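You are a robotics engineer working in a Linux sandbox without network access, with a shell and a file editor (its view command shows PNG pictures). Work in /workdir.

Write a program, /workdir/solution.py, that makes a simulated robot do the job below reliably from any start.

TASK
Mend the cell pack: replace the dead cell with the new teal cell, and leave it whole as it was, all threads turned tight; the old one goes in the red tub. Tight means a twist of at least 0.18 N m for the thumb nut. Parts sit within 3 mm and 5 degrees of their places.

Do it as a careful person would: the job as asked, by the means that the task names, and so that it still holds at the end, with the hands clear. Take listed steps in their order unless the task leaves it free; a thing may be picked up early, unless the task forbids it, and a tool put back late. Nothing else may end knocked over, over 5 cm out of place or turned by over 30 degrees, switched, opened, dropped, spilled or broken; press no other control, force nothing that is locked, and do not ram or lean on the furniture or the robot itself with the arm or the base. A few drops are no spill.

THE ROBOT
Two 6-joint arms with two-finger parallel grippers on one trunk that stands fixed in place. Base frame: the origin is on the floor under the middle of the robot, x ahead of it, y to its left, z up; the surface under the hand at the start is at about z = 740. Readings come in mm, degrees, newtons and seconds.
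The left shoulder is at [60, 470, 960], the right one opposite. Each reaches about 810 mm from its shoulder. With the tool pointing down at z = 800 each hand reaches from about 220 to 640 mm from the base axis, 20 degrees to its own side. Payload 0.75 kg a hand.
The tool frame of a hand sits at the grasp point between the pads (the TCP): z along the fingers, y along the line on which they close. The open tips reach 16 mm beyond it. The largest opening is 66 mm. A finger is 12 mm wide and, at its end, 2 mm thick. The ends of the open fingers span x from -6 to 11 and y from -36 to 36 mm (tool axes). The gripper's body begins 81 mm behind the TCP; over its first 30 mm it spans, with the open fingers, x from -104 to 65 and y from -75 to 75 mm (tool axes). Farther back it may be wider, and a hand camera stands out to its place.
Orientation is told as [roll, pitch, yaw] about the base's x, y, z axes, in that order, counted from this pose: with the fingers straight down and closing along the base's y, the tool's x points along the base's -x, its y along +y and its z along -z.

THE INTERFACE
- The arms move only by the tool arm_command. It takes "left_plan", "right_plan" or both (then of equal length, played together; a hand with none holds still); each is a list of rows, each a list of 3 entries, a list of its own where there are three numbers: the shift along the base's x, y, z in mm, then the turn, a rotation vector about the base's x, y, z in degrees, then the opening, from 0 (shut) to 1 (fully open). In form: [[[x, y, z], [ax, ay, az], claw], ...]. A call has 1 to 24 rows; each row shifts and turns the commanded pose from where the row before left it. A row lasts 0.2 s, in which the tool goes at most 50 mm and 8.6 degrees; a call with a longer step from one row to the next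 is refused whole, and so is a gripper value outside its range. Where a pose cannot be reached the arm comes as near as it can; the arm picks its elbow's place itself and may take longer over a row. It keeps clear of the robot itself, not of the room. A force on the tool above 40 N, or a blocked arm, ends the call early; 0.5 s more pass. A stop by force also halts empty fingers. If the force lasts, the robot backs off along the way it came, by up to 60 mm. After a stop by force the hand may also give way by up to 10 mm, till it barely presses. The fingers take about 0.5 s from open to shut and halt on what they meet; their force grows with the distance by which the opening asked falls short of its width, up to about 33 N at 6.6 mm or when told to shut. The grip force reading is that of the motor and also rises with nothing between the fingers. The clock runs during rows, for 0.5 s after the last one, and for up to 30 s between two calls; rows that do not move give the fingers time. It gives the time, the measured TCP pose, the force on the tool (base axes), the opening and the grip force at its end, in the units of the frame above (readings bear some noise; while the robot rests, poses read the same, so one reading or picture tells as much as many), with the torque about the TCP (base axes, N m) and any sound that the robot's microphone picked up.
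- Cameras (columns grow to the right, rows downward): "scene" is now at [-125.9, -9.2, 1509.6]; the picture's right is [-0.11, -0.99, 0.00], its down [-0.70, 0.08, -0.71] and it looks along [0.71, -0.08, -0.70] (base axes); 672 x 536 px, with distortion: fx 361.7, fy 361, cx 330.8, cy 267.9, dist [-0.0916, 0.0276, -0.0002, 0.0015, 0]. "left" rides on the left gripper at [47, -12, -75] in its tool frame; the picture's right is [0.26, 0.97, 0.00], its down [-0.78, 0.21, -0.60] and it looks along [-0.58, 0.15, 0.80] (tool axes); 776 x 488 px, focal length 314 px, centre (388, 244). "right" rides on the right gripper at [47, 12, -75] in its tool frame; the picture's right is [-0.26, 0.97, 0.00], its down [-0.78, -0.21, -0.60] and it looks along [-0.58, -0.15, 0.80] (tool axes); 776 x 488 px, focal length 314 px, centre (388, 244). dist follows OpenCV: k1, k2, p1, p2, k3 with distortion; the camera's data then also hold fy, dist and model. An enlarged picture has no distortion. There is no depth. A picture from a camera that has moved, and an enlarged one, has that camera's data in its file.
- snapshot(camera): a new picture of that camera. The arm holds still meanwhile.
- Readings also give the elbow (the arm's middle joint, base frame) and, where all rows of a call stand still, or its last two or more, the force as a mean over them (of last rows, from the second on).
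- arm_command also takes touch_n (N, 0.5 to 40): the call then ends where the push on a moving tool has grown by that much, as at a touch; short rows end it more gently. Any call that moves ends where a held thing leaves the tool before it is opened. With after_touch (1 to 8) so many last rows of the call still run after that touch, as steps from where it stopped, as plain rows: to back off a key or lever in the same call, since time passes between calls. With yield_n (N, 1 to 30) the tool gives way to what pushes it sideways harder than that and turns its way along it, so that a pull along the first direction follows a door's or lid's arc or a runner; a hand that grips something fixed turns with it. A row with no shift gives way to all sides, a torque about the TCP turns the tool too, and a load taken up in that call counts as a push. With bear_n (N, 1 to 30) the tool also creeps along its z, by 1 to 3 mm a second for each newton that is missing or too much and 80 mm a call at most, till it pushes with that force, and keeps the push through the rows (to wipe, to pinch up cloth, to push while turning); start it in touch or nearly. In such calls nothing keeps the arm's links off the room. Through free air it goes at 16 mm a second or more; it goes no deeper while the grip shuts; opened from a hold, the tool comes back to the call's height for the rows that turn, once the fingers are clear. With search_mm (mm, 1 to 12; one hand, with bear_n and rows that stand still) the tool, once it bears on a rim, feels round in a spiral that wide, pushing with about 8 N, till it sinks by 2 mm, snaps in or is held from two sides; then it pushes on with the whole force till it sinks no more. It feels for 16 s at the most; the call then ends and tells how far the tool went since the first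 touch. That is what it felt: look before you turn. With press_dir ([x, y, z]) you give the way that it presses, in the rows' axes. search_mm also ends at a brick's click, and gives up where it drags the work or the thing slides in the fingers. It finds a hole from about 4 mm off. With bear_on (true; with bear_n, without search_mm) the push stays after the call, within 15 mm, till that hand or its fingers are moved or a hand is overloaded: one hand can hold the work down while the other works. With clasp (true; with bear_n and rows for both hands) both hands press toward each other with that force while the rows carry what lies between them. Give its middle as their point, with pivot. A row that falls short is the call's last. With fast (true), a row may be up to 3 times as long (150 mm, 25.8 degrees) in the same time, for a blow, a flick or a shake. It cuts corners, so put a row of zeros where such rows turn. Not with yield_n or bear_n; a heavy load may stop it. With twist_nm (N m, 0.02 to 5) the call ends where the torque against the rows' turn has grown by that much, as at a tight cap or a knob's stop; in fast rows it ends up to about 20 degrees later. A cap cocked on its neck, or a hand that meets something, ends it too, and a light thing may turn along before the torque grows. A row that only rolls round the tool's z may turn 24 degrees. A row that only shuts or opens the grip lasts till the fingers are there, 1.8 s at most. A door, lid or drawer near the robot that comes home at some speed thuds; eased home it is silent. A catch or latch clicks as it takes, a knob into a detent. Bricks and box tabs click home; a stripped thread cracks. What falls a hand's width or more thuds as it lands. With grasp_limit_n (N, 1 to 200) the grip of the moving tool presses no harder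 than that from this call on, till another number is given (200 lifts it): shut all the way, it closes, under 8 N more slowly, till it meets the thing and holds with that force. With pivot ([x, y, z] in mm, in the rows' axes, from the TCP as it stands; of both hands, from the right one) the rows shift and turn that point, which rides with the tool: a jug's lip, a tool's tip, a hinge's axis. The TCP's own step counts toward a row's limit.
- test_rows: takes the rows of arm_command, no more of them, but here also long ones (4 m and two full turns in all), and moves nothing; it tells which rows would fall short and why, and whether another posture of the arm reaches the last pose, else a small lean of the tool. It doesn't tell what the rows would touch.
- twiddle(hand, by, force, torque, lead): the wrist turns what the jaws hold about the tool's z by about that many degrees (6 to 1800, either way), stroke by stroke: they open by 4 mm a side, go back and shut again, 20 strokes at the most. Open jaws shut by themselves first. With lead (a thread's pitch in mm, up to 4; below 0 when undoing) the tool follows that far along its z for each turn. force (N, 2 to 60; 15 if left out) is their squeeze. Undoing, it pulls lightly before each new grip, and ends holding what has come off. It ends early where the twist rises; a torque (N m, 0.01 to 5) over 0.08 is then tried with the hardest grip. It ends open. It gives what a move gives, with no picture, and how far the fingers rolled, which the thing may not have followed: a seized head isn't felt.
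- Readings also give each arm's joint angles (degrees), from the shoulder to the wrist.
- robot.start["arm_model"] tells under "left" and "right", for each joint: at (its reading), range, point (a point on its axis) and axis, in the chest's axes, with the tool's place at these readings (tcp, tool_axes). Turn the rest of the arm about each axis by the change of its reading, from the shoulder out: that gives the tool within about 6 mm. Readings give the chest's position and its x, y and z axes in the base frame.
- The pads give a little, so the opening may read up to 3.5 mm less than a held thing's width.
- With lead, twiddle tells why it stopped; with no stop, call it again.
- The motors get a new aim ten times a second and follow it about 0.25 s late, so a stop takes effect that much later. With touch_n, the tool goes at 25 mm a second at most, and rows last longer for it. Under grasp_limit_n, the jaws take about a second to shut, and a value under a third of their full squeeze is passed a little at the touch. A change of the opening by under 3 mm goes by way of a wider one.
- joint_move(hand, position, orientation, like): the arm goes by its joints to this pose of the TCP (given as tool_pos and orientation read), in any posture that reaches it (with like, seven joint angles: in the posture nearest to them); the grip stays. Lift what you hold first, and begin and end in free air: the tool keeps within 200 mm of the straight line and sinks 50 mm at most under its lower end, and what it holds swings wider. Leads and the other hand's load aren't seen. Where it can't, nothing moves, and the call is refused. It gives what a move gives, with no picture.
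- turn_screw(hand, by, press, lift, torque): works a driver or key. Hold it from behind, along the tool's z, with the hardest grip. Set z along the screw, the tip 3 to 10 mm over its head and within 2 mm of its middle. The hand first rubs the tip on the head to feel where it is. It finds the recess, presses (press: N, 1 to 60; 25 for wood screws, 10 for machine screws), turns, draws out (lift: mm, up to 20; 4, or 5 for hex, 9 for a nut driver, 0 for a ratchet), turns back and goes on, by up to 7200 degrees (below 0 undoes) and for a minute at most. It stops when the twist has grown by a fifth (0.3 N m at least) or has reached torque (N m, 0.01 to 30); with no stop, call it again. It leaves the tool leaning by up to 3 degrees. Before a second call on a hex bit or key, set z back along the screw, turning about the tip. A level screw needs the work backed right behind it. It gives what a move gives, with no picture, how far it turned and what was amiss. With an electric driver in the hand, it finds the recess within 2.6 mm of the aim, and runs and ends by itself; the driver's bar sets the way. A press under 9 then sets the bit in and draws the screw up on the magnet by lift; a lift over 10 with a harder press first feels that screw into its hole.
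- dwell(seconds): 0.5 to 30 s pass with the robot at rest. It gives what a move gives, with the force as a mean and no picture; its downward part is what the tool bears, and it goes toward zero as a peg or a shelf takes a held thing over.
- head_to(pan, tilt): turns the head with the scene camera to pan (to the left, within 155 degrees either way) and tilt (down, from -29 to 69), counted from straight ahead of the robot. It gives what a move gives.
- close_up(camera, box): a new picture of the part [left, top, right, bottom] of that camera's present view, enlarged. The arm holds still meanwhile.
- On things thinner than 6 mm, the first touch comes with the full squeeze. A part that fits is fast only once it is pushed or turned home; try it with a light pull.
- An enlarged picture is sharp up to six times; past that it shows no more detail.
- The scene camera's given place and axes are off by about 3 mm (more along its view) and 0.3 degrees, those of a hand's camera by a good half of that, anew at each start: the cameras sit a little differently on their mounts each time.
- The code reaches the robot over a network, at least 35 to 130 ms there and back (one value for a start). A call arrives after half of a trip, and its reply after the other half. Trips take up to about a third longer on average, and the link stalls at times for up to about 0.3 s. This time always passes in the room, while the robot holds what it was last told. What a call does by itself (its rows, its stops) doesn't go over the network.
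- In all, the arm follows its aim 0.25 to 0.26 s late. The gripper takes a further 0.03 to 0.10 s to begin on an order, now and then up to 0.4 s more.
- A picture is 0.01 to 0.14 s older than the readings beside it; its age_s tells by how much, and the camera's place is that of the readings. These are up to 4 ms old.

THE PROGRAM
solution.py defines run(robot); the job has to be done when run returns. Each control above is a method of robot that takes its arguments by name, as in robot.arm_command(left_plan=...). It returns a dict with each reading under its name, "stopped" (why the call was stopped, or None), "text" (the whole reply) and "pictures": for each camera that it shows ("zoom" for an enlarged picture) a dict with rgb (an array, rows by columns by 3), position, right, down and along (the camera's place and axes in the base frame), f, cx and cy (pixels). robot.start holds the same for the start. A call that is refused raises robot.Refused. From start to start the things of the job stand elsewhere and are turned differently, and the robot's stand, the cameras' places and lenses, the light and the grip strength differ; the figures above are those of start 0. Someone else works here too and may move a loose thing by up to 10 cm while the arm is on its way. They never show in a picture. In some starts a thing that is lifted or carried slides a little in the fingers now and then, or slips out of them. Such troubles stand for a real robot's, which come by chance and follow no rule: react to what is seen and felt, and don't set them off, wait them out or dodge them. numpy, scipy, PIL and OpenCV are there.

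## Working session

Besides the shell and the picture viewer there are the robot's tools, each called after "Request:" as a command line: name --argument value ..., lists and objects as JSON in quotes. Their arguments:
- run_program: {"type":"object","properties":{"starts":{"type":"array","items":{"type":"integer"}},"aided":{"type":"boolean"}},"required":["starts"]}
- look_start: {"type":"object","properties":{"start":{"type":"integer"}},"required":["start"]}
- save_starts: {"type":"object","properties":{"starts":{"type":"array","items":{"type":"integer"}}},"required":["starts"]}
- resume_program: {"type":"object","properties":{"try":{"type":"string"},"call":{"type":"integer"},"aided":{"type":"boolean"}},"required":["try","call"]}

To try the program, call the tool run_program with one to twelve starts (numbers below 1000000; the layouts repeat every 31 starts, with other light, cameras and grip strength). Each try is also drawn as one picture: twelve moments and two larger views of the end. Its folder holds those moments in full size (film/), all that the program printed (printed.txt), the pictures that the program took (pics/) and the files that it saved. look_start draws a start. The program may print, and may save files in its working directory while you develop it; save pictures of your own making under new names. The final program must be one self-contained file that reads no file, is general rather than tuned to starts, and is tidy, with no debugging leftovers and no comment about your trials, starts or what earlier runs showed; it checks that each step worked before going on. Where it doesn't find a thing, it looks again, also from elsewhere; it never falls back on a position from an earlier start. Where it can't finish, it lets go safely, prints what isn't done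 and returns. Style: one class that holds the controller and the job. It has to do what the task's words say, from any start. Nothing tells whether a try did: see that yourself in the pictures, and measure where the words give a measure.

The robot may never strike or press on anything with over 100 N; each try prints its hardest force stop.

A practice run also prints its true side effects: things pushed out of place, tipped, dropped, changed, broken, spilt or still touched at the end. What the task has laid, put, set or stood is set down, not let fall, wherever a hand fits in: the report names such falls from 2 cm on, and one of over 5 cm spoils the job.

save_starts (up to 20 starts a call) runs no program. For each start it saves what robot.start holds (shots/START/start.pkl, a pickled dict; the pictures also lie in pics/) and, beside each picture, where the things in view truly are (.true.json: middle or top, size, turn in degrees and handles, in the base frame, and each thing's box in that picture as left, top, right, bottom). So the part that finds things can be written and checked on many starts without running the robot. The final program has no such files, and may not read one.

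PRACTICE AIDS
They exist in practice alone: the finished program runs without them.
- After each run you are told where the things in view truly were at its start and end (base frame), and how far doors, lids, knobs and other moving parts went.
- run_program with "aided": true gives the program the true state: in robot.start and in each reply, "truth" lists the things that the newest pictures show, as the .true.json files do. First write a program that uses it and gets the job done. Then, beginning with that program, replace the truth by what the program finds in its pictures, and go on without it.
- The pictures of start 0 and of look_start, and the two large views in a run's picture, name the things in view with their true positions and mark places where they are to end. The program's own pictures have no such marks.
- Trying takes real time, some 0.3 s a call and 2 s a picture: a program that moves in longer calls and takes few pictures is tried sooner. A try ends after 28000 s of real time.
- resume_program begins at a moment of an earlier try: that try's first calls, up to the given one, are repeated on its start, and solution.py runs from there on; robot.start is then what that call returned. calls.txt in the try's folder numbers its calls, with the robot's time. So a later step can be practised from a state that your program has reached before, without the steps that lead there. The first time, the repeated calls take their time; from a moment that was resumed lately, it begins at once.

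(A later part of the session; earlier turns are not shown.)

Request:
run_program --starts '[0,1,5,29]' --aided true

```text
start 0: the program ran to its end; ended at 493 s after 254 calls; force stops 1, the hardest at 40 N; side effects: pack board is still touched; picture: runs/025_start0/film.png
truly, at the start (base frame, mm): cell pack base middle [522.0, 136.0, 794.0], turned -93.0 degrees; teal cell middle [526.0, 201.0, 785.0], turned -93.0 degrees; teal cell middle [524.0, 175.0, 785.0], turned -93.0 degrees; teal cell middle [523.0, 149.0, 785.0], turned -93.0 degrees; teal cell middle [671.0, -154.0, 772.0], turned 57.0 degrees; teal cell middle [520.0, 97.0, 785.0], turned -93.0 degrees; teal cell middle [518.0, 71.0, 785.0], turned -93.0 degrees; cell spacer middle [522.0, 136.0, 805.0], turned -93.0 degrees; charge board middle [521.0, 136.0, 823.0], turned -93.0 degrees; pack cover middle [522.0, 136.0, 832.0], turned -93.0 degrees; thumb nut middle [528.0, 231.0, 844.0], turned -93.0 degrees; thumb nut middle [516.0, 40.0, 844.0], turned -93.0 degrees; dead cell middle [521.0, 123.0, 785.0], turned -93.0 degrees; red tub top [531.0, -73.0, 744.0], turned -9.0 degrees; reject tub middle [531.0, -73.0, 757.0], turned -9.0 degrees; turbine casing middle [412.0, 425.0, 762.0], turned 180.0 degrees
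truly, at the end (base frame, mm): cell pack base middle [451.0, 199.0, 794.0], turned -93.0 degrees; teal cell middle [454.0, 264.0, 785.0], turned -93.0 degrees; teal cell middle [453.0, 238.0, 785.0], turned -93.0 degrees; teal cell middle [451.0, 212.0, 785.0], turned -93.0 degrees; teal cell middle [351.0, 130.0, 772.0], turned 87.0 degrees; teal cell middle [448.0, 161.0, 785.0], turned -93.0 degrees; teal cell middle [447.0, 135.0, 785.0], turned -93.0 degrees; cell spacer middle [451.0, 200.0, 805.0], turned -93.0 degrees; charge board middle [449.0, 200.0, 880.0], turned -93.0 degrees; pack cover middle [367.0, 265.0, 744.0], turned -90.0 degrees; thumb nut middle [352.0, 56.0, 747.0], turned 115.0 degrees; thumb nut middle [566.0, 323.0, 747.0], turned -76.0 degrees; dead cell middle [450.0, 186.0, 785.0], turned -93.0 degrees; red tub top [531.0, -73.0, 744.0], turned -9.0 degrees; turbine casing middle [412.0, 425.0, 762.0], turned 180.0 degrees; turbine cover middle [577.0, 415.0, 751.0], turned 0.0 degrees
EXC RuntimeError('there is no room for the board')

start 1: the program ran to its end; ended at 1560 s after 923 calls; force stops 0; side effects: none; picture: runs/025_start1/film.png
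truly, at the start (base frame, mm): cell pack base middle [591.0, 226.0, 794.0], turned -75.0 degrees; teal cell middle [574.0, 289.0, 785.0], turned -75.0 degrees; teal cell middle [580.0, 264.0, 785.0], turned -75.0 degrees; teal cell middle [587.0, 239.0, 785.0], turned -75.0 degrees; teal cell middle [515.0, -68.0, 772.0], turned -140.0 degrees; teal cell middle [601.0, 188.0, 785.0], turned -75.0 degrees; teal cell middle [608.0, 163.0, 785.0], turned -75.0 degrees; cell spacer middle [591.0, 226.0, 805.0], turned -75.0 degrees; charge board middle [590.0, 226.0, 823.0], turned -75.0 degrees; pack cover middle [591.0, 226.0, 832.0], turned -75.0 degrees; thumb nut middle [565.0, 319.0, 844.0], turned -75.0 degrees; thumb nut middle [616.0, 134.0, 844.0], turned -75.0 degrees; dead cell middle [594.0, 214.0, 785.0], turned -75.0 degrees; red tub top [432.0, -28.0, 744.0], turned -90.0 degrees; reject tub middle [432.0, -28.0, 757.0], turned -90.0 degrees; cell holder middle [587.0, -28.0, 750.0], turned -90.0 degrees
truly, at the end (base frame, mm): cell pack base middle [584.0, 232.0, 794.0], turned -74.0 degrees; teal cell middle [566.0, 294.0, 785.0], turned -74.0 degrees; teal cell middle [574.0, 270.0, 785.0], turned -74.0 degrees; teal cell middle [580.0, 245.0, 785.0], turned -74.0 degrees; teal cell middle [588.0, 220.0, 785.0], turned -99.0 degrees; teal cell middle [595.0, 195.0, 785.0], turned -74.0 degrees; teal cell middle [602.0, 170.0, 785.0], turned -74.0 degrees; cell spacer middle [585.0, 233.0, 805.0], turned -74.0 degrees; charge board middle [584.0, 232.0, 823.0], turned -74.0 degrees; pack cover middle [584.0, 232.0, 832.0], turned -74.0 degrees; thumb nut middle [557.0, 324.0, 844.0], turned -72.0 degrees; thumb nut middle [611.0, 140.0, 844.0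], turned -171.0 degrees; dead cell middle [429.0, -53.0, 753.0], turned -4.0 degrees; red tub top [432.0, -28.0, 744.0], turned -90.0 degrees; leaflet middle [800.0, 200.0, 873.0], turned -92.0 degrees; cell holder middle [587.0, -28.0, 750.0], turned -90.0 degrees
EXC RuntimeError('the pack does not slide to its place')

start 5: the program ran to its end; ended at 1306 s after 503 calls; force stops 0; side effects: none; picture: runs/025_start5/film.png
truly, at the start (base frame, mm): cell pack base middle [475.0, 215.0, 794.0], turned -106.0 degrees; teal cell middle [494.0, 278.0, 785.0], turned -106.0 degrees; teal cell middle [486.0, 253.0, 785.0], turned -106.0 degrees; teal cell middle [479.0, 228.0, 785.0], turned -106.0 degrees; teal cell middle [639.0, 115.0, 772.0], turned 174.0 degrees; teal cell middle [464.0, 178.0, 785.0], turned -106.0 degrees; teal cell middle [457.0, 153.0, 785.0], turned -106.0 degrees; cell spacer middle [475.0, 215.0, 805.0], turned -106.0 degrees; charge board middle [475.0, 216.0, 823.0], turned -106.0 degrees; pack cover middle [475.0, 215.0, 832.0], turned -106.0 degrees; thumb nut middle [502.0, 308.0, 844.0], turned -106.0 degrees; thumb nut middle [449.0, 123.0, 844.0], turned -106.0 degrees; dead cell middle [472.0, 203.0, 785.0], turned -106.0 degrees; red tub top [432.0, -28.0, 744.0], turned -90.0 degrees; reject tub middle [432.0, -28.0, 757.0], turned -90.0 degrees; cell holder middle [587.0, -28.0, 750.0], turned -90.0 degrees
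truly, at the end (base frame, mm): cell pack base middle [472.0, 215.0, 794.0], turned -108.0 degrees; teal cell middle [492.0, 277.0, 785.0], turned -108.0 degrees; teal cell middle [484.0, 252.0, 785.0], turned -108.0 degrees; teal cell middle [476.0, 227.0, 785.0], turned -108.0 degrees; teal cell middle [468.0, 203.0, 785.0], turned -134.0 degrees; teal cell middle [460.0, 178.0, 785.0], turned -108.0 degrees; teal cell middle [451.0, 154.0, 785.0], turned -108.0 degrees; cell spacer middle [472.0, 216.0, 805.0], turned -108.0 degrees; charge board middle [471.0, 215.0, 823.0], turned -108.0 degrees; pack cover middle [558.0, 237.0, 744.0], turned -105.0 degrees; thumb nut middle [351.0, 218.0, 747.0], turned 107.0 degrees; thumb nut middle [442.0, 398.0, 747.0], turned -165.0 degrees; dead cell middle [446.0, -46.0, 753.0], turned -100.0 degrees; red tub top [432.0, -28.0, 744.0], turned -90.0 degrees; reject tub middle [432.0, -28.0, 757.0], turned -90.0 degrees; cell holder middle [587.0, -28.0, 750.0], turned -90.0 degrees
EXC RuntimeError('the pack is not where it was')

start 29: the program ran to its end; ended at 1098 s after 561 calls; force stops 0; side effects: none; picture: runs/025_start29/film.png
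truly, at the start (base frame, mm): cell pack base middle [421.0, 50.0, 794.0], turned -57.0 degrees; teal cell middle [386.0, 104.0, 785.0], turned -57.0 degrees; teal cell middle [400.0, 83.0, 785.0], turned -57.0 degrees; teal cell middle [414.0, 61.0, 785.0], turned -57.0 degrees; teal cell middle [531.0, -105.0, 772.0], turned 59.0 degrees; teal cell middle [442.0, 17.0, 785.0], turned -57.0 degrees; teal cell middle [456.0, -5.0, 785.0], turned -57.0 degrees; cell spacer middle [421.0, 50.0, 805.0], turned -57.0 degrees; charge board middle [421.0, 49.0, 823.0], turned -57.0 degrees; pack cover middle [421.0, 50.0, 832.0], turned -57.0 degrees; thumb nut middle [369.0, 130.0, 844.0], turned -57.0 degrees; thumb nut middle [473.0, -31.0, 844.0], turned -57.0 degrees; dead cell middle [428.0, 39.0, 785.0], turned -57.0 degrees; red tub top [382.0, -228.0, 744.0], turned -90.0 degrees; reject tub middle [382.0, -228.0, 757.0], turned -90.0 degrees; cell holder middle [537.0, -228.0, 750.0], turned -90.0 degrees
truly, at the end (base frame, mm): cell pack base middle [415.0, 57.0, 794.0], turned -57.0 degrees; teal cell middle [379.0, 111.0, 785.0], turned -57.0 degrees; teal cell middle [394.0, 89.0, 785.0], turned -56.0 degrees; teal cell middle [408.0, 67.0, 785.0], turned -57.0 degrees; teal cell middle [422.0, 46.0, 785.0], turned 90.0 degrees; teal cell middle [436.0, 24.0, 785.0], turned -57.0 degrees; teal cell middle [450.0, 3.0, 785.0], turned -57.0 degrees; cell spacer middle [415.0, 57.0, 805.0], turned -57.0 degrees; charge board middle [414.0, 56.0, 823.0], turned -57.0 degrees; pack cover middle [415.0, 57.0, 832.0], turned -57.0 degrees; thumb nut middle [362.0, 137.0, 844.0], turned -42.0 degrees; thumb nut middle [468.0, -24.0, 844.0], turned -136.0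 degrees; dead cell middle [376.0, -227.0, 753.0], turned 15.0 degrees; red tub top [382.0, -228.0, 744.0], turned -90.0 degrees; reject tub middle [382.0, -228.0, 757.0], turned -90.0 degrees; leaflet middle [718.0, -84.0, 873.0], turned -93.0 degrees
```

```bash
cd /workdir; ./br 25
```

```text
== 025_start0
MARK 6 take off the cover 224 t 445.9
 ! 241 arm_command stopped in row 1 (left hand): the force on the tool passed its limit at 40 N (the readings are from after the stop); the commanded 
the left arm was stopped in row 1 (left hand): the force on the tool passed its limit at 40 N (the readings are from after the stop); the commanded po
MARK 7 take off the board 242 t 476.9
 raise RuntimeError("there is no room for the %s" % name)
RuntimeError: there is no room for the board
MARK end 254 t 492.5
cpu 37.357091004
== 025_start1
MARK 16 put the pack back 509 t 1009.0
the pack does not slide to its place; trying again
the pack does not slide to its place; trying again
the pack does not slide to its place; trying again
the pack does not slide to its place; trying again
the pack does not slide to its place; trying again
the pack does not slide to its place; trying again
 raise RuntimeError(str(mishap))
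RuntimeError: the pack does not slide to its place
MARK end 923 t 1559.4
cpu 103.997020036
== 025_start29
MARK 15 tighten the second nut 453 t 874.0
the jaws have missed the second nut; trying again
MARK end 561 t 1097.9
cpu 55.588145994
== 025_start5
MARK 5 take off the second nut 82 t 210.9
the jaws have missed the second nut; trying again
MARK 11 fit the cover 273 t 580.2
the pack is not where it was; trying again
the pack is not where it was; trying again
the pack is not where it was; trying again
the pack is not where it was; trying again
the pack is not where it was; trying again
the pack is not where it was; trying again
 raise RuntimeError(str(mishap))
RuntimeError: the pack is not where it was
MARK end 503 t 1305.5
cpu 525.748274682
```

```bash
cd /workdir && wc -l src/*.py && cat src/a_geom.py src/b_models.py
```

```text
  116 src/a_geom.py
  135 src/b_models.py
  243 src/c_vision.py
  233 src/d_state.py
  125 src/d_then_find.py
  175 src/e_move.py
  116 src/f_plan.py
  160 src/g_handle.py
  210 src/h_job.py
   94 src/x_dev.py
 1607 total
"""Mend the cell pack: swap its dead cell for the new one and screw it shut again.

The arms' readings are degrees off, so all fine work goes by sight: the outlines of simple
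solid models are fitted to the pictures, and one Kalman filter holds the errors of both arms
and all cameras together with the poses of the parts.
Lengths are in mm and angles in degrees; a pose is a 4 x 4 matrix.
"""
import itertools
from types import SimpleNamespace

import cv2
import numpy as np
from numpy.linalg import inv, norm
from scipy.spatial import cKDTree
from scipy.spatial.transform import Rotation

TABLE = 740.0
HANDS = ("left", "right")
JOINTS = [0, 1, 3, 4, 5, 6]                              # the readings that belong to real joints
SLACK = np.array([0.18, 0.15, 0.48, 0.12, 0.2, 0.2])     # by so much a joint trails its command
SCATTER = np.array([0.1, 0.15, 0.2, 0.12, 0.15, 0.15])   # and by so much it stops at random
DRIFT = np.array([0.3, 0.3, 0.3, 0.1, 0.1, 0.1])         # what the calibration leaves unexplained
FIT_FLOOR = [0.1, 0.1, 0.1, 0.05, 0.05, 0.05]            # no fit is trusted further than this
SPAN = 66.0                                              # the jaws' largest opening
TIP = 16.0                                               # the fingertips, beyond the TCP
PAD = 2.6                                                # the fingers' middle, along the tool's x
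WRIST = 200.0                                            # the wrist, behind the TCP
STRETCH = 592.0                                          # the wrist stays so near to the shoulder
HANDY = 535.0                                            # fine work is done within this reach
CEILING = TABLE + 135                                    # hands and loads travel above this
MAP_CORNER, MAP_SHAPE, MAP_STEP = np.array([100, -900]), (200, 450), 4


class Mishap(Exception):
    """A step has gone wrong and may be tried again, once the thing that is lost (if any) has been found."""

    def __init__(self, what, lost=None):
        super().__init__(what)
        self.lost = lost


# ---------------------------------------------------------------- poses

def pose(shift=(0, 0, 0), turn=(0, 0, 0)):
    """The pose with this shift and this rotation vector."""
    result = np.eye(4)
    result[:3, :3] = cv2.Rodrigues(np.radians(np.asarray(turn, float)))[0]
    result[:3, 3] = shift
    return result


def nudge(six):
    return pose(six[:3], six[3:])


def yawed(angle, shift=(0, 0, 0)):
    return pose(shift, (0, 0, angle))


def gap(to, start):
    """The shift and the rotation vector that lead from one pose to another, in outer axes."""
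    turn = Rotation.from_matrix(to[:3, :3] @ start[:3, :3].T).as_rotvec(degrees=True)
    return np.concatenate([to[:3, 3] - start[:3, 3], turn])


def own_gap(to, start):
    """The same in the axes of the starting pose."""
    return gap(inv(start) @ to, np.eye(4))


def apply(frame, points):
    return np.asarray(points, float) @ frame[:3, :3].T + frame[:3, 3]


def raised(frame, height):
    return pose((0, 0, height)) @ frame


def heading(vector):
    return np.degrees(np.arctan2(vector[1], vector[0]))


def tilt(frame):
    return np.degrees(np.arccos(np.clip(frame[2, 2], -1, 1)))


def wrap(angle):
    return (angle + 180) % 360 - 180


def tool_at(point, yaw, lean=0):
    """The tool pointing down at a point, its fingers leaning toward the heading `yaw`."""
    return yawed(yaw, point) @ pose(turn=(0, 180 - lean, 0))


def aloft(tool, load):
    """The tool raised till its fingertips and its load (points in its frame) clear all things."""
    return raised(tool, max(CEILING - apply(tool, np.r_[[(0, 0, TIP)], load])[:, 2].min(), 0))


def excess(value, free, unit):
    """A cost that grows as a value goes beyond what is free."""
    return (np.maximum(value - free, 0) / unit) ** 2


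def cheapest(options, extra):
    """Of (cost, option) pairs, the least sum of cost and extra(option), with its option."""
    best, choice = np.inf, None
    for cost, option in sorted(options, key=lambda pair: pair[0]):
        if cost > 0.8 * best:
            break
        cost += extra(option)
        if cost < best:
            best, choice = cost, option
    return best, choice


# ---------------------------------------------------------------- the parts' shapes
# A solid is a row: round or not, lowest corner, highest corner, colour. A part's origin is the
# middle of its underside; the pack's x runs along the cells and its label lies toward -y.

COLOUR = dict(table=(165, 155, 135), plate=(88, 90, 102), tray=(58, 58, 64), label=(185, 160, 40),
              black=(42, 42, 44), steel=(135, 135, 135), teal=(30, 125, 120), brown=(85, 50, 30),
              white=(175, 170, 162), brass=(140, 105, 35), blue=(40, 52, 95), orange=(190, 95, 35),
              slot=(115, 60, 30), nut=(50, 50, 54), hole=(15, 15, 15), red=(140, 50, 48),
              wall=(95, 32, 28), stud=(95, 95, 100), vague=(0, 0, 0))
POSTS = (-96.0, 96.0)
SOCKETS = (-65.0, -39.0, -13.0, 13.0, 39.0, 65.0)
STUD_TOP, SPACER_TOP = 108.0, 62.0
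THREAD = 6.4     # a nut comes free when it has risen so far
STROKE = 0.91    # and it rises so far in one stroke of the wrist


def block(colour, half_x, half_y, low, high, x=0.0, y=0.0):
    return (0, x - half_x, y - half_y, low, x + half_x, y + half_y, high) + COLOUR[colour]


def drum(colour, radius, low, high, x=0.0):
    return (1, x - radius, -radius, low, x + radius, radius, high) + COLOUR[colour]


def base_shape():
    solids = [block("vague", 117, 41, 0, 5), block("plate", 115.8, 40, 5, 8.4),
              block("plate", 115.1, 39.3, 5, 9.1), block("tray", 84.8, 15.5, 9.1, 13.1),
              block("label", 42, 7.65, 9.1, 9.2, y=-28.85)]
    for x in POSTS:
        solids += [drum("vague", 7, 9.1, 52, x), drum("white", 8, 52, 78, x), drum("vague", 4, 78, 78.05, x),
                   block("white", 6, 4.5, 52.5, 62, 0.86 * x),
                   drum("stud", 2.95, 78, 105, x), drum("vague", 3, 105, STUD_TOP, x)]
    for x in SOCKETS:
        solids += [drum("black", 12.3, 13.1, 25.1, x), drum("white", 13.6, 52.5, 62, x),
                   drum("vague", 10, 62, 62.05, x)]
    return np.array(solids)


def cell_shape(colour, x=0.0):
    return np.array([drum(colour, 9, 0, 62.9, x), drum(colour, 8.1, 0, 64.1, x),
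                     drum("white", 6.45, 64.1, 64.2, x), drum("vague", 5.2, 64.2, 65, x)])


def row_shape(sockets):
    return np.concatenate([cell_shape("teal", x) for x in sockets])


def board_shape():
    return np.array([drum("brass", 7.9, 0, 10, x) for x in POSTS]
                    + [drum("vague", 3.8, 10, 10.05, x) for x in POSTS]
                    + [block("blue", 87, 14, 2.9, 4.3), block("vague", 90, 7, 1, 2.9)]
                    + [block("steel", 6.3, 7, 4.3, 9.8, x, -8) for x in (22, 52)])


def cover_shape():
    return np.array([drum("orange", 10.8, 0, 9, x) for x in POSTS]
                    + [block("orange", 87.3, 17, 0.9, 7.75), block("orange", 86.5, 16.2, 0.1, 8.55)]
                    + [block("slot", 1.5, 10, 8.55, 8.6, 9 * i) for i in range(-7, 8)])


def nut_shape():
    return np.array([drum("nut", 6, 0, 4), drum("nut", 12.7, 4, 14.4), drum("hole", 3.15, 14.4, 14.45)])


def tub_shape():
    solids = [block("red", 61, 51, 0, 4)]
    for side, (colour, low, high) in itertools.product((-1, 1), (("wall", 0, 33.8), ("red", 33.8, 33.9))):
        solids += [block(colour, 62, 2, low, high, y=50 * side), block(colour, 2, 52, low, high, 60 * side)]
    return np.array(solids)


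def cloud(solids, step=4):
    """Points that fill the solids."""
    points = []
    for solid in np.asarray(solids):
        low, high = solid[1:4], solid[4:7]
        sides = [np.linspace(a, b, int((b - a) / step) + 2) for a, b in zip(low, high)]
        grid = np.stack(np.meshgrid(*sides), -1).reshape(-1, 3)
        inside = norm(grid[:, :2] - (low + high)[:2] / 2, axis=1) < (high - low)[0] / 2 + 1
        points.append(grid[inside] if solid[0] else grid)
    return np.concatenate(points)


def kind(solids, patches, rests=(), girth=0.0, grips=()):
    """A kind of thing: the patches that give it away (colour, middle, length, width), the other ways
    in which it can come to rest, its width in the jaws and the tool's poses that grip it from above."""
    points = cloud(solids)
    rests = [pose(turn=turn) for turn in ((0, 0, 0),) + rests]
    return SimpleNamespace(solids=solids, points=points, patches=patches, girth=girth, grips=grips,
                           rests=[raised(rest, -apply(rest, points)[:, 2].min()) for rest in rests])


def grips_at(height, step):
    return [tool_at((0, 0, height), yaw) for yaw in range(0, 360, step)]


def cell_grips(yaws, leans):
    return [tool_at((0, 0, 58 - abs(lean) / 8), yaw, lean) @ pose((-1.5, 0, -10)) for lean in leans for yaw in yaws]


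def cell_kind(colour, look):
    return kind(cell_shape(colour), [(look, (0, 0, 32), 72, 19)], (LYING,), 16.5, cell_grips(range(0, 360, 15), [0]))


OVERTURNED, LYING = (180, 0, 0), (0, 90, 0)
NUTS = ("first nut", "second nut")
KINDS = {
    "pack": kind(base_shape(), [((178, 105, 53), (0, 0, 95), 195, 40), ((148, 130, 52), (0, -29, 9), 84, 15)],
                 (), 33, grips_at(101, 180)),
    "tub": kind(tub_shape(), [((125, 50, 45), (0, 0, 18), 140, 125)]),
    "new cell": cell_kind("teal", (42, 100, 92)),
    "dead cell": cell_kind("brown", (85, 58, 40)),
    "board": kind(board_shape(), [((42, 52, 85), (0, 0, 4), 174, 28)], (OVERTURNED,), 27.3, grips_at(17.3, 180)),
    "cover": kind(cover_shape(), [((178, 105, 53), (0, 0, 5), 210, 40)], (OVERTURNED,), 33, grips_at(17, 180)),
    **dict.fromkeys(NUTS, kind(nut_shape(), [((46, 46, 48), (0, 0, 8), 35, 26)], (OVERTURNED, LYING), 24,
                               grips_at(19, 30)))}

# A finger, with y counted from its gripping edge: its straight outlines, and two hulls round it.
FINGER_LINES = np.array([[(7.97, 2.95, 14), (13.25, 14.4, -12)], [(-2.81, 0.1, 14), (-18.69, 4.57, -30)],
                         [(6.5, -0.04, 16), (-1, -0.08, 16)]])
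FINGER_HULLS = [np.array([(7.6, 0, 16), (7.6, 2.1, 16), (-2.1, 0, 16), (19, 5.5, -38.5), (18.6, 26, -38.5),
                          (-33, 8.5, -70), (-33, 24, -70), (20, 7, -70), (20, 24, -70)]),
                np.array([(x, y, z) for y in (6, 24.5)
                          for x, z in ((19, -38.5), (26.5, -45), (29, -51), (27, -57), (21, -62))])]

FINGER = np.concatenate([np.linspace(a, b, 8) for hull in FINGER_HULLS for a, b in zip(hull, np.roll(hull, 3, 0))])
PALM = cloud([block("black", 67, 75, -111, -81, -37), block("black", 16, 30, -100, -68, 52),
              block("black", 35, 40, -WRIST, -111)], 16)


def on_fingers(points, opening):
    """Points of a finger, in the tool's frame, for either finger."""
    return [(points + (0, opening / 2, 0)) * (1, side, 1) for side in (-1, 1)]
```

```bash
cd /workdir && cat src/c_vision.py src/d_state.py
```

```text
# ---------------------------------------------------------------- outlines in pictures

def pixels(view, points):
    """Where points, given in the camera's frame, lie in its picture."""
    return view.centre + view.f * points[..., :2] / np.maximum(points[..., 2:], 1)


def sight_lines(view, spots):
    return np.c_[(spots - view.centre) / view.f, np.ones(len(spots))]


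def sample(image, spots):
    grid = spots.reshape(len(spots), -1, 2).astype(np.float32)
    values = cv2.remap(image, grid, None, cv2.INTER_LINEAR, borderMode=cv2.BORDER_REPLICATE)
    return values.reshape(spots.shape[:-1] + image.shape[2:])


def in_sight(view, points):
    """Which points lie within the picture and not behind the fingers."""
    spots = pixels(view, points)
    seen = (points[:, 2] > 20) & (spots > 3).all(1) & (spots < np.array(view.hidden.shape[::-1]) - 4).all(1)
    seen[seen] = view.hidden[spots[seen, 1].astype(int), spots[seen, 0].astype(int)] == 0
    return seen


def cast(bodies, rays):
    """How far along each ray from the camera the first of the bodies lies, and its colour."""
    depth = np.full(len(rays), np.inf)
    colour = np.tile(np.array(COLOUR["table"], float), (len(rays), 1))
    for frame, solids in bodies:
        eye, ways = inv(frame)[:3, 3], rays @ frame[:3, :3]
        ways = np.where(np.abs(ways) < 1e-9, 1e-9, ways)
        low, high = solids[:, 1:4] - eye, solids[:, 4:7] - eye
        a, b = low.min(0) / ways, high.max(0) / ways
        close = np.flatnonzero(np.minimum(a, b).max(1) <= np.maximum(a, b).min(1))
        ways, near, far = ways[close], -np.inf, np.inf
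        for axis in range(3):
            a, b = low[:, axis] / ways[:, axis, None], high[:, axis] / ways[:, axis, None]
            near, far = np.maximum(near, np.minimum(a, b)), np.minimum(far, np.maximum(a, b))
        middle, radius = (low + high)[:, :2] / 2, (high - low)[:, 0] / 2
        flat = (ways[:, :2] ** 2).sum(1, keepdims=True)
        along = ways[:, :2] @ middle.T / flat
        square = along ** 2 - ((middle ** 2).sum(1) - radius ** 2) / flat
        half, is_round = np.sqrt(np.maximum(square, 0)), solids[:, 0] > 0
        near = np.where(is_round, np.where(square > 0, np.maximum(near, along - half), np.inf), near)
        far = np.where(is_round, np.minimum(far, along + half), far)
        hits = np.where((near <= far) & (near > 0), near, np.inf)
        first = hits.min(1) < depth[close]
        depth[close[first]] = hits.min(1)[first]
        colour[close[first]] = solids[hits.argmin(1)[first], 7:]
    return depth, colour


def solid_edges(solid, eye, step):
    """Points along a solid's edges and contours, as fractions of its size, with their directions."""
    size = solid[4:7] - solid[1:4]
    levels = (0, 1) if size[2] > 0.3 else (1,)

    def spaced(length):
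        count = int(length / step + 0.5)
        return (np.arange(count) + 0.5) / max(count, 1)

    def line(axis, corner):
        direction = np.eye(3)[axis]
        along = spaced(size[axis])[:, None]
        return np.array(corner) + along * direction, 0 * along + direction

    if not solid[0]:
        return ([line(0, (0, side, z)) for side in (0, 1) for z in levels]
                + [line(1, (side, 0, z)) for side in (0, 1) for z in levels]
                + [line(2, (x, y, 0)) for x in (0, 1) for y in (0, 1)])
    angle = spaced(max(np.pi * size[0], 8 * step)) * 2 * np.pi
    cos, sin = np.cos(angle), np.sin(angle)
    edges = [(np.stack([0.5 + cos / 2, 0.5 + sin / 2, 0 * cos + z], 1), np.stack([-sin, cos, 0 * cos], 1))
             for z in levels]
    toward = eye[:2] - (solid[1:3] + solid[4:6]) / 2
    if norm(toward) > size[0] / 2:
        for side in (-1, 1):
            angle = np.arctan2(toward[1], toward[0]) + side * np.arccos(size[0] / 2 / norm(toward))
            edges.append(line(2, (0.5 + np.cos(angle) / 2, 0.5 + np.sin(angle) / 2, 0)))
    return edges


def across(view, frame, points, directions):
    """Unit normals, in the picture, of edges through these points."""
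    run = pixels(view, apply(frame, points + 0.1 * directions)) - pixels(view, apply(frame, points))
    return run[:, ::-1] * (-1, 1) / (norm(run, axis=1, keepdims=True) + 1e-12)


def colour_key(before, after):
    """Weights under which the step from one colour to the other reads 1; hue counts most."""
    change = np.log(after + 40.0) - np.log(before + 40.0)
    key = change - 0.75 * change.mean(1, keepdims=True)
    return key / np.maximum((key * change).sum(1, keepdims=True), 0.01)


def outline(view, frame, own, others, spacing):
    """The colour edges that should show of a part that lies at `frame` before the camera.

    `own` lists its bodies, as (pose in the part, solids); `others` those that may hide or back it.
    """
    points, directions = [], []
    for place, solids in own:
        eye = inv(frame @ place)[:3, 3]
        for solid in solids:
            low, high = solid[1:4], solid[4:7]
            step = spacing * max(norm((low + high) / 2 - eye), 40) / view.f
            shares, runs = map(np.concatenate, zip(*solid_edges(solid, eye, step)))
            points.append(apply(place, low + shares * (high - low)))
            directions.append(runs @ place[:3, :3].T)
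    points, directions = np.concatenate(points), np.concatenate(directions)
    bodies = [(frame @ place, solids) for place, solids in own] + others
    ahead = apply(frame, points)
    seen = in_sight(view, ahead)
    seen[seen] = (1 - cast(bodies, ahead[seen])[0]) * norm(ahead[seen], axis=1) < 0.4
    points, spots = points[seen], pixels(view, ahead[seen])
    normals = across(view, frame, points, directions[seen])
    a, b, c, d = (cast(bodies, sight_lines(view, spots + side * normals))[1] for side in (-2.5, -0.5, 0.5, 2.5))
    plain = (a == b).all(1) & (c == d).all(1) & (b != c).any(1) & b.any(1) & c.any(1)
    return SimpleNamespace(points=points[plain], normals=normals[plain], keys=colour_key(b[plain], c[plain]))


def find_edges(view, frame, marks, reach):
    """For each mark of an outline, the matching edge within so many pixels, and whether there is one."""
    spots, normals = pixels(view, apply(frame, marks.points)), marks.normals
    steps = np.arange(-reach - 1.5, reach + 1.6, 0.5)
    probe = spots[:, None] + steps[:, None] * normals[:, None]
    beside = (normals[:, ::-1] * (-1, 1))[:, None]
    colours = sum(sample(view.smooth, probe + side * beside) for side in (-1.5, 0, 1.5)) / 3
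    profile = (np.log(colours + 40) * marks.keys[:, None]).sum(2)
    slope, steps = profile[:, 4:] - profile[:, :-4], steps[2:-2]
    inner = slope[:, 1:-1]
    peaks = (inner >= slope[:, :-2]) & (inner > slope[:, 2:]) & (inner > 0.12)
    merit = peaks * np.minimum(inner, 0.5) * np.exp(-(steps[1:-1] / reach) ** 2)
    rows, best = np.arange(len(spots)), merit.argmax(1) + 1
    # The logarithm shifts an edge toward its dark side, so the plain colours place it.
    profile = (colours * (marks.keys / (colours[rows, best + 2] + 40))[:, None]).sum(2)
    slope = profile[:, 4:] - profile[:, :-4]
    for _ in range(2):
        here = slope[rows, best]
        best = np.clip(best + (slope[rows, best + 1] > here) - (slope[rows, best - 1] > here), 1, len(steps) - 2)
    a, b, c = slope[rows, best - 1], slope[rows, best], slope[rows, best + 1]
    offset = steps[best] + 0.5 * np.clip(0.5 * (a - c) / np.minimum(a - 2 * b + c, -1e-6), -0.5, 0.5)
    return spots + offset[:, None] * normals, merit.max(1) > 0


def pixel_rates(view, frame, points, normals):
    """How fast each point crosses its edge in the picture as the part shifts and turns."""
    ahead = apply(frame, points)
    depth = ahead[:, 2:]
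    rate = view.f * np.c_[normals / depth, -(normals * ahead[:, :2]).sum(1, keepdims=True) / depth ** 2]
    rate = rate @ frame[:3, :3]
    return np.c_[rate, np.radians(np.cross(points, rate))]


def rough_fit(view, frame, marks, doubt, blur, random):
    """Search at random, from blurred to sharp, for the pose whose outline fits best."""
    root = np.linalg.cholesky(doubt)
    tries, scale, count = np.zeros((1, 6)), 1.0, 2500
    logs = np.log(view.smooth + 40)
    while True:
        image = cv2.GaussianBlur(logs, (0, 0), blur)
        tries = np.r_[tries, random.choice(tries, count) + scale * random.normal(size=(count, 6)) @ root.T]
        turns = Rotation.from_rotvec(tries[:, 3:], degrees=True).as_matrix()
        spots = pixels(view, apply(frame, marks.points @ turns.transpose(0, 2, 1) + tries[:, None, :3]))
        step = sample(image, spots + blur * marks.normals) - sample(image, spots - blur * marks.normals)
        merit = np.clip((step * marks.keys).sum(2), -0.1, 0.4).mean(1)
        tries = tries[np.argsort(-merit)[:10]]
        if blur < 1.8:
            return frame @ nudge(tries[0])
        blur, scale, count = blur * 0.6, scale * 0.4, 700


def fine_fit(view, frame, trace, expected, doubt):
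    """Draw an outline onto the edges near it. `trace` gives the outline for a pose."""
    prior = inv(doubt)
    for reach in (6, 4, 2.5):
        marks = trace(frame, 5)
        if len(marks.points) < 12:
            return None
        edges, found = find_edges(view, frame, marks, reach)
        points, normals, edges = marks.points[found], marks.normals[found], edges[found]
        for _ in range(5):
            miss = ((pixels(view, apply(frame, points)) - edges) * normals).sum(1)
            rates = pixel_rates(view, frame, points, normals)
            weights = 0.25 / (1 + (miss / (reach / 3)) ** 2) ** 2
            knowledge = rates.T @ (rates * weights[:, None])
            pull = rates.T @ (weights * miss) + prior @ own_gap(frame, expected)
            frame = frame @ nudge(-np.linalg.solve(knowledge + prior, pull))
    matched = int((np.abs(miss) < 1.2).sum())
    return SimpleNamespace(frame=frame, knowledge=knowledge, matched=matched, share=matched / len(found))


def fit(view, expected, doubt, trace):
    """The best fit of an outline near the expected pose, or None if too little of it shows."""
    marks = trace(expected, 8)
    if len(marks.points) < 8:
        return None
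    rates = pixel_rates(view, expected, marks.points, marks.normals)
    unsure = np.sqrt(np.mean(((rates @ doubt) * rates).sum(1)))
    random = np.random.default_rng(0)
    some = random.permutation(len(marks.points))[:200]
    marks = SimpleNamespace(points=marks.points[some], normals=marks.normals[some], keys=marks.keys[some])
    best = fine_fit(view, expected, trace, expected, doubt) if unsure < 5 else None
    for _ in range(4 if unsure > 5 else 2):
        if best and best.share > 0.85:
            break
        start = rough_fit(view, expected, marks, doubt, np.clip(unsure / 3, 2, 8), random)
        other = fine_fit(view, start, trace, expected, doubt)
        if other and (not best or other.matched * other.share > best.matched * best.share):
            best = other
    return best



# ---------------------------------------------------------------- colours in pictures

def morph(mask, operation, radius):
    disc = cv2.getStructuringElement(cv2.MORPH_ELLIPSE, (2 * radius + 1, 2 * radius + 1))
    return cv2.morphologyEx(mask.astype(np.float32), operation, disc)


def larger(mask, area):
    """The pieces of a mask that have more pixels than this."""
    _, labels, stats, _ = cv2.connectedComponentsWithStats(mask.astype(np.uint8), connectivity=4)
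    return (stats[labels, cv2.CC_STAT_AREA] > area) & (labels > 0)


def coloured(view, colour):
    """Where the picture has this colour, once its brightest parts are taken for white."""
    balanced = view.smooth * 190 / np.percentile(view.smooth, 98, axis=(0, 1))
    tones = np.log((balanced + 10) / (np.array(colour) + 10))
    shade = tones.mean(2)
    unlike = np.hypot(norm(tones - shade[..., None], axis=2), 0.3 * shade)
    return (unlike < 0.12 + 0.4 * np.std(np.log(np.array(colour) + 10))) & (view.hidden == 0)


def blobs(mask):
    """The pixels of each piece of a mask."""
    mask = morph(morph(mask, cv2.MORPH_CLOSE, 2), cv2.MORPH_OPEN, 1)
    count, labels = cv2.connectedComponents(larger(mask, 40).astype(np.uint8))
    return [np.argwhere(labels == label)[:, ::-1] for label in range(1, count)]

class Mender:
    """The controller and the job."""

    def __init__(self, robot):
        self.robot = robot
        self.reading = robot.start
        self.state, self.doubt, self.slots = np.zeros(0), np.zeros((0, 0)), {}
        self.things = {}
        self.arms = {}
        self.head = None                    # the head camera's latest whole picture
        self.ground = self.clutter = None   # where the table is free, and what may stand on it
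        self.home = None                    # where the pack was found
        self.main = None                    # the hand that works on the pack
        self.places = {"board": pose((0, 0, 78)), "cover": pose((0, 0, 88)),
                       **{nut: pose((x, 0, 97)) for nut, x in zip(NUTS, POSTS)}}
        self.forget("scene", [4, 4, 6, 0.35, 0.35, 0.35])
        for hand in HANDS:
            self.add_arm(hand)

    # ------------------------------------------------------------ what is known

    def forget(self, key, spread):
        """Make a part of the filter's state unknown to within this spread, adding it if it is new."""
        if key not in self.slots:
            self.slots[key] = np.arange(len(spread)) + len(self.state)
            self.state = np.pad(self.state, (0, len(spread)))
            self.doubt = np.pad(self.doubt, (0, len(spread)))
        slot = self.slots[key]
        self.state[slot] = self.doubt[slot] = self.doubt[:, slot] = 0
        self.loosen(key, spread)

    def loosen(self, key, spread):
        """Grow less sure of a part of the state; a thing's spread is given in the base's axes."""
        axes = np.kron(np.eye(2), self.where(key)[:3, :3]) if key in self.things else np.eye(len(spread))
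        self.doubt[np.ix_(self.slots[key], self.slots[key])] += axes.T * np.square(spread) @ axes

    def add_arm(self, hand):
        start = self.robot.start
        model = start["arm_model"][hand]
        chest = pose(start["chest position"])
        chest[:3, :3] = np.array(start["chest axes"]).T
        tool = pose(model["tcp"])
        tool[:3, :3] = Rotation.from_matrix(np.array(model["tool_axes"]).T).as_matrix()
        axes = np.array(model["axis"])[JOINTS] @ chest[:3, :3].T
        zero = np.array(model["at"])[JOINTS]
        self.arms[hand] = arm = SimpleNamespace(
            axes=axes / norm(axes, axis=1, keepdims=True), points=apply(chest, np.array(model["point"])[JOINTS]),
            shoulder=apply(chest, model["point"][1]), limits=np.array(model["range"])[JOINTS],
            zero=zero, tool=chest @ tool, angles=zero, aim=zero, offset=np.zeros(6), claw=1.0,
            sense=-np.sign(axes[0, 2]), sent=raised(tool_at(start[hand + "_tool_pos"], 0), 10),
            mount=inv(self.read_tool(hand)) @ self.camera_pose(start["pictures"][hand]))
        self.forget((hand, "joints"), [2, 1.5, 2, 4, 3, 3])
        self.forget((hand, "sag"), [0.5, 0.5, 0.3, 0.3])
        self.forget((hand, "stand"), [1, 1, 1.5, 0.2, 0.2, 0.01])
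        self.forget((hand, "mount"), [2, 2, 2, 0.2, 0.2, 0.2])
        self.forget((hand, "drift"), DRIFT)
        # The joints' errors turn the hand by degrees, but shift it by millimetres only.
        rates = self.rates(lambda: self.where(hand))[:3]
        shared = self.doubt @ rates.T
        self.doubt -= shared @ inv(rates @ shared + 36 * np.eye(3)) @ shared.T

    def read_tool(self, hand):
        tool = pose(self.reading[hand + "_tool_pos"])
        tool[:3, :3] = Rotation.from_euler("xyz", self.reading[hand + "_orientation"], degrees=True).as_matrix()
        return tool @ pose(turn=(0, 180, 0))

    @staticmethod
    def camera_pose(picture):
        camera = pose(picture["position"])
        axes = np.array([picture["right"], picture["down"], picture["along"]]).T
        camera[:3, :3] = Rotation.from_matrix(axes).as_matrix()
        return camera

    def chain(self, hand, angles):
        """The tool's pose by the robot's own model, and its rates for each joint."""
        arm = self.arms[hand]
        link, axes, points = np.eye(4), [], []
        for axis, point, angle in zip(arm.axes, arm.points, angles - arm.zero):
            axes.append(link[:3, :3] @ axis)
            points.append(apply(link, point))
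            joint = pose(turn=axis * angle)
            joint[:3, 3] = point - joint[:3, :3] @ point
            link = link @ joint
        tool, axes = link @ arm.tool, np.array(axes)
        return tool, np.hstack([np.radians(np.cross(axes, tool[:3, 3] - points)), axes]).T

    def true_tool(self, hand, angles):
        """Where the tool truly is at these readings, and its rates for each joint."""
        errors = {key: self.state[self.slots[hand, key]] for key in ("joints", "sag", "stand", "drift")}
        levers = np.degrees(self.chain(hand, angles)[1][2, 1:5]) / (400, 400, 200, 200)
        tool, rates = self.chain(hand, angles + errors["joints"] + np.r_[0, errors["sag"] * levers, 0])
        shoulder = self.arms[hand].shoulder
        return pose(shoulder) @ nudge(errors["stand"]) @ pose(-shoulder) @ tool @ nudge(errors["drift"]), rates

    def where(self, name):
        """The pose of a hand or a thing."""
        if name is None:
            return np.eye(4)
        if name in HANDS:
            return self.true_tool(name, self.arms[name].angles)[0]
        thing = self.things[name]
        return self.where(thing.on) @ thing.pose @ nudge(self.state[self.slots[name]])

    def note(self, name, on, place, spread, solids=None):
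        """Record that a thing is on the table (None), on the pack or in a hand, at a pose relative to it."""
        self.things[name] = SimpleNamespace(on=on, pose=place, solids=KINDS[name].solids if solids is None else solids)
        self.forget(name, spread)

    def hand_over(self, name, to, spread):
        self.note(name, to, inv(self.where(to)) @ self.where(name), spread)

    def held(self, hand):
        return next((name for name, thing in self.things.items() if thing.on == hand), None)

    def off_place(self, name):
        """How far a part is from its place on the pack."""
        return own_gap(self.where(name), self.where("pack") @ self.places[name])

    def rates(self, measure):
        """How a pose changes, in its own axes, with each number of the state."""
        back, rates = inv(measure()), np.zeros((6, len(self.state)))
        for i in range(len(self.state)):
            self.state[i] += 1e-3
            change = back @ measure()
            self.state[i] -= 1e-3
            rates[:3, i] = change[:3, 3] * 1e3
            rates[3:, i] = np.degrees([change[2, 1], change[0, 2], change[1, 0]]) * 1e3
        return rates

    # ------------------------------------------------------------ looking

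    def look(self, camera, box=None):
        """A picture, made ready for fitting."""
        if box is None:
            picture = self.robot.snapshot(camera=camera)["pictures"][camera]
        else:
            picture = self.robot.close_up(camera=camera, box=[int(side) for side in box])["pictures"]["zoom"]
        return self.make_view(camera, picture)

    def zoom(self, point, width):
        """An enlarged picture from the head, so many mm wide at this point."""
        head = self.head
        ahead = apply(inv(self.camera_pose(head)), point)
        lens = np.array([[head["f"], 0, head["cx"]], [0, head.get("fy", head["f"]), head["cy"]], [0, 0, 1]])
        bend = np.array(head.get("dist", [0] * 5), float)
        spot = cv2.projectPoints(ahead[None], np.zeros(3), np.zeros(3), lens, bend)[0][0, 0]
        size = np.array(head["rgb"].shape[1::-1])
        half = size / 2 * np.clip(head["f"] * width / norm(ahead) / size[0], 1 / 6, 1)
        spot = np.clip(spot, half, size - half)
        return self.look("scene", np.r_[spot - half, spot + half])

    def turn_head(self, pan, down):
        self.take(self.robot.head_to(pan=float(pan), tilt=float(down)))
        self.head = self.robot.snapshot(camera="scene")["pictures"]["scene"]
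        self.loosen("scene", [1, 1, 1, 0.1, 0.1, 0.1])

    def make_view(self, camera, picture):
        rgb = np.asarray(picture["rgb"], np.float32)
        view = SimpleNamespace(camera=camera, given=self.camera_pose(picture), f=picture["f"],
                               centre=np.array([picture["cx"], picture["cy"]]) - 0.5,
                               smooth=cv2.GaussianBlur(rgb, (0, 0), 0.8), hidden=np.zeros(rgb.shape[:2], np.uint8))
        if "dist" in picture:
            lens = np.array([[view.f, 0, view.centre[0]], [0, picture["fy"], view.centre[1]], [0, 0, 1]])
            ideal = np.array([[view.f, 0, view.centre[0]], [0, view.f, view.centre[1]], [0, 0, 1]])
            view.smooth = cv2.undistort(view.smooth, lens, np.array(picture["dist"], float), None, ideal)
        if camera in HANDS:
            tool = inv(self.eye(view)) @ self.where(camera)
            for hull in FINGER_HULLS:
                for corners in on_fingers(hull, self.reading[camera + "_opening"]):
                    spots = pixels(view, apply(tool, corners)).astype(np.int32)
                    cv2.fillConvexPoly(view.hidden, cv2.convexHull(spots), 1)
            view.hidden = cv2.dilate(view.hidden, np.ones((11, 11), np.uint8))
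        return view

    def eye(self, view):
        """The true pose of the camera that has just taken this view."""
        if view.camera == "scene":
            return view.given @ nudge(self.state[self.slots["scene"]])
        hand = view.camera
        return self.where(hand) @ nudge(self.state[self.slots[hand, "mount"]]) @ self.arms[hand].mount

    def learn(self, view, name, trace, least):
        """Fit an outline; if at least this share of it matches, the state takes the result in."""
        def measure():
            return inv(self.eye(view)) @ self.where(name)

        rates = self.rates(measure)
        shared = self.doubt @ rates.T
        floor = np.diag(np.square(FIT_FLOOR))
        doubt = rates @ shared + floor
        result = fit(view, measure(), doubt, trace) or SimpleNamespace(matched=0, share=0)
        if result.share < least:
            return result
        gain, kept = shared @ inv(doubt), floor @ inv(doubt) @ own_gap(result.frame, measure())
        for _ in range(3):
            self.state += shared @ np.linalg.solve(doubt - 0.99 * floor, own_gap(result.frame, measure()) - kept)
        self.doubt -= gain @ (doubt - inv(inv(doubt) + result.knowledge)) @ gain.T
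        self.doubt = (self.doubt + self.doubt.T) / 2
        return result

    def tracer(self, view, name):
        """A function that gives the outline of a thing, with all that is on it, for a pose and spacing."""
        back, eye = inv(self.where(name)), inv(self.eye(view))
        own, others = [], []
        for other, thing in self.things.items():
            if name in (other, thing.on):
                own.append((back @ self.where(other), thing.solids))
            else:
                others.append((eye @ self.where(other), thing.solids))
        return lambda frame, spacing: outline(view, frame, own, others, spacing)

    def see(self, view, name, least=0.5):
        """Whether the thing shows near where it is expected; what is known of it is brought up to date."""
        return self.learn(view, name, self.tracer(view, name), least).share >= least

    def see_fingers(self, view):
        """Learn from the fingers' outlines how the camera sits on the hand."""
        opening = self.reading[view.camera + "_opening"]
        lines = np.concatenate(on_fingers(FINGER_LINES, opening))
        insides = np.repeat(on_fingers(np.array([PAD, 3, 0]), opening), 20 * len(FINGER_LINES), 0)
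        points = np.concatenate([np.linspace(a, b, 20) for a, b in lines])
        directions = np.repeat(lines[:, 1] - lines[:, 0], 20, 0)
        keys = colour_key(np.array([COLOUR["black"]]), np.array([COLOUR["steel"]])).repeat(len(points), 0)

        def trace(frame, _):
            normals = across(view, frame, points, directions)
            outward = pixels(view, apply(frame, points)) - pixels(view, apply(frame, insides))
            normals *= np.sign((normals * outward).sum(1, keepdims=True))
            return SimpleNamespace(points=points, normals=normals, keys=keys)

        self.learn(view, view.camera, trace, 0.7)
```

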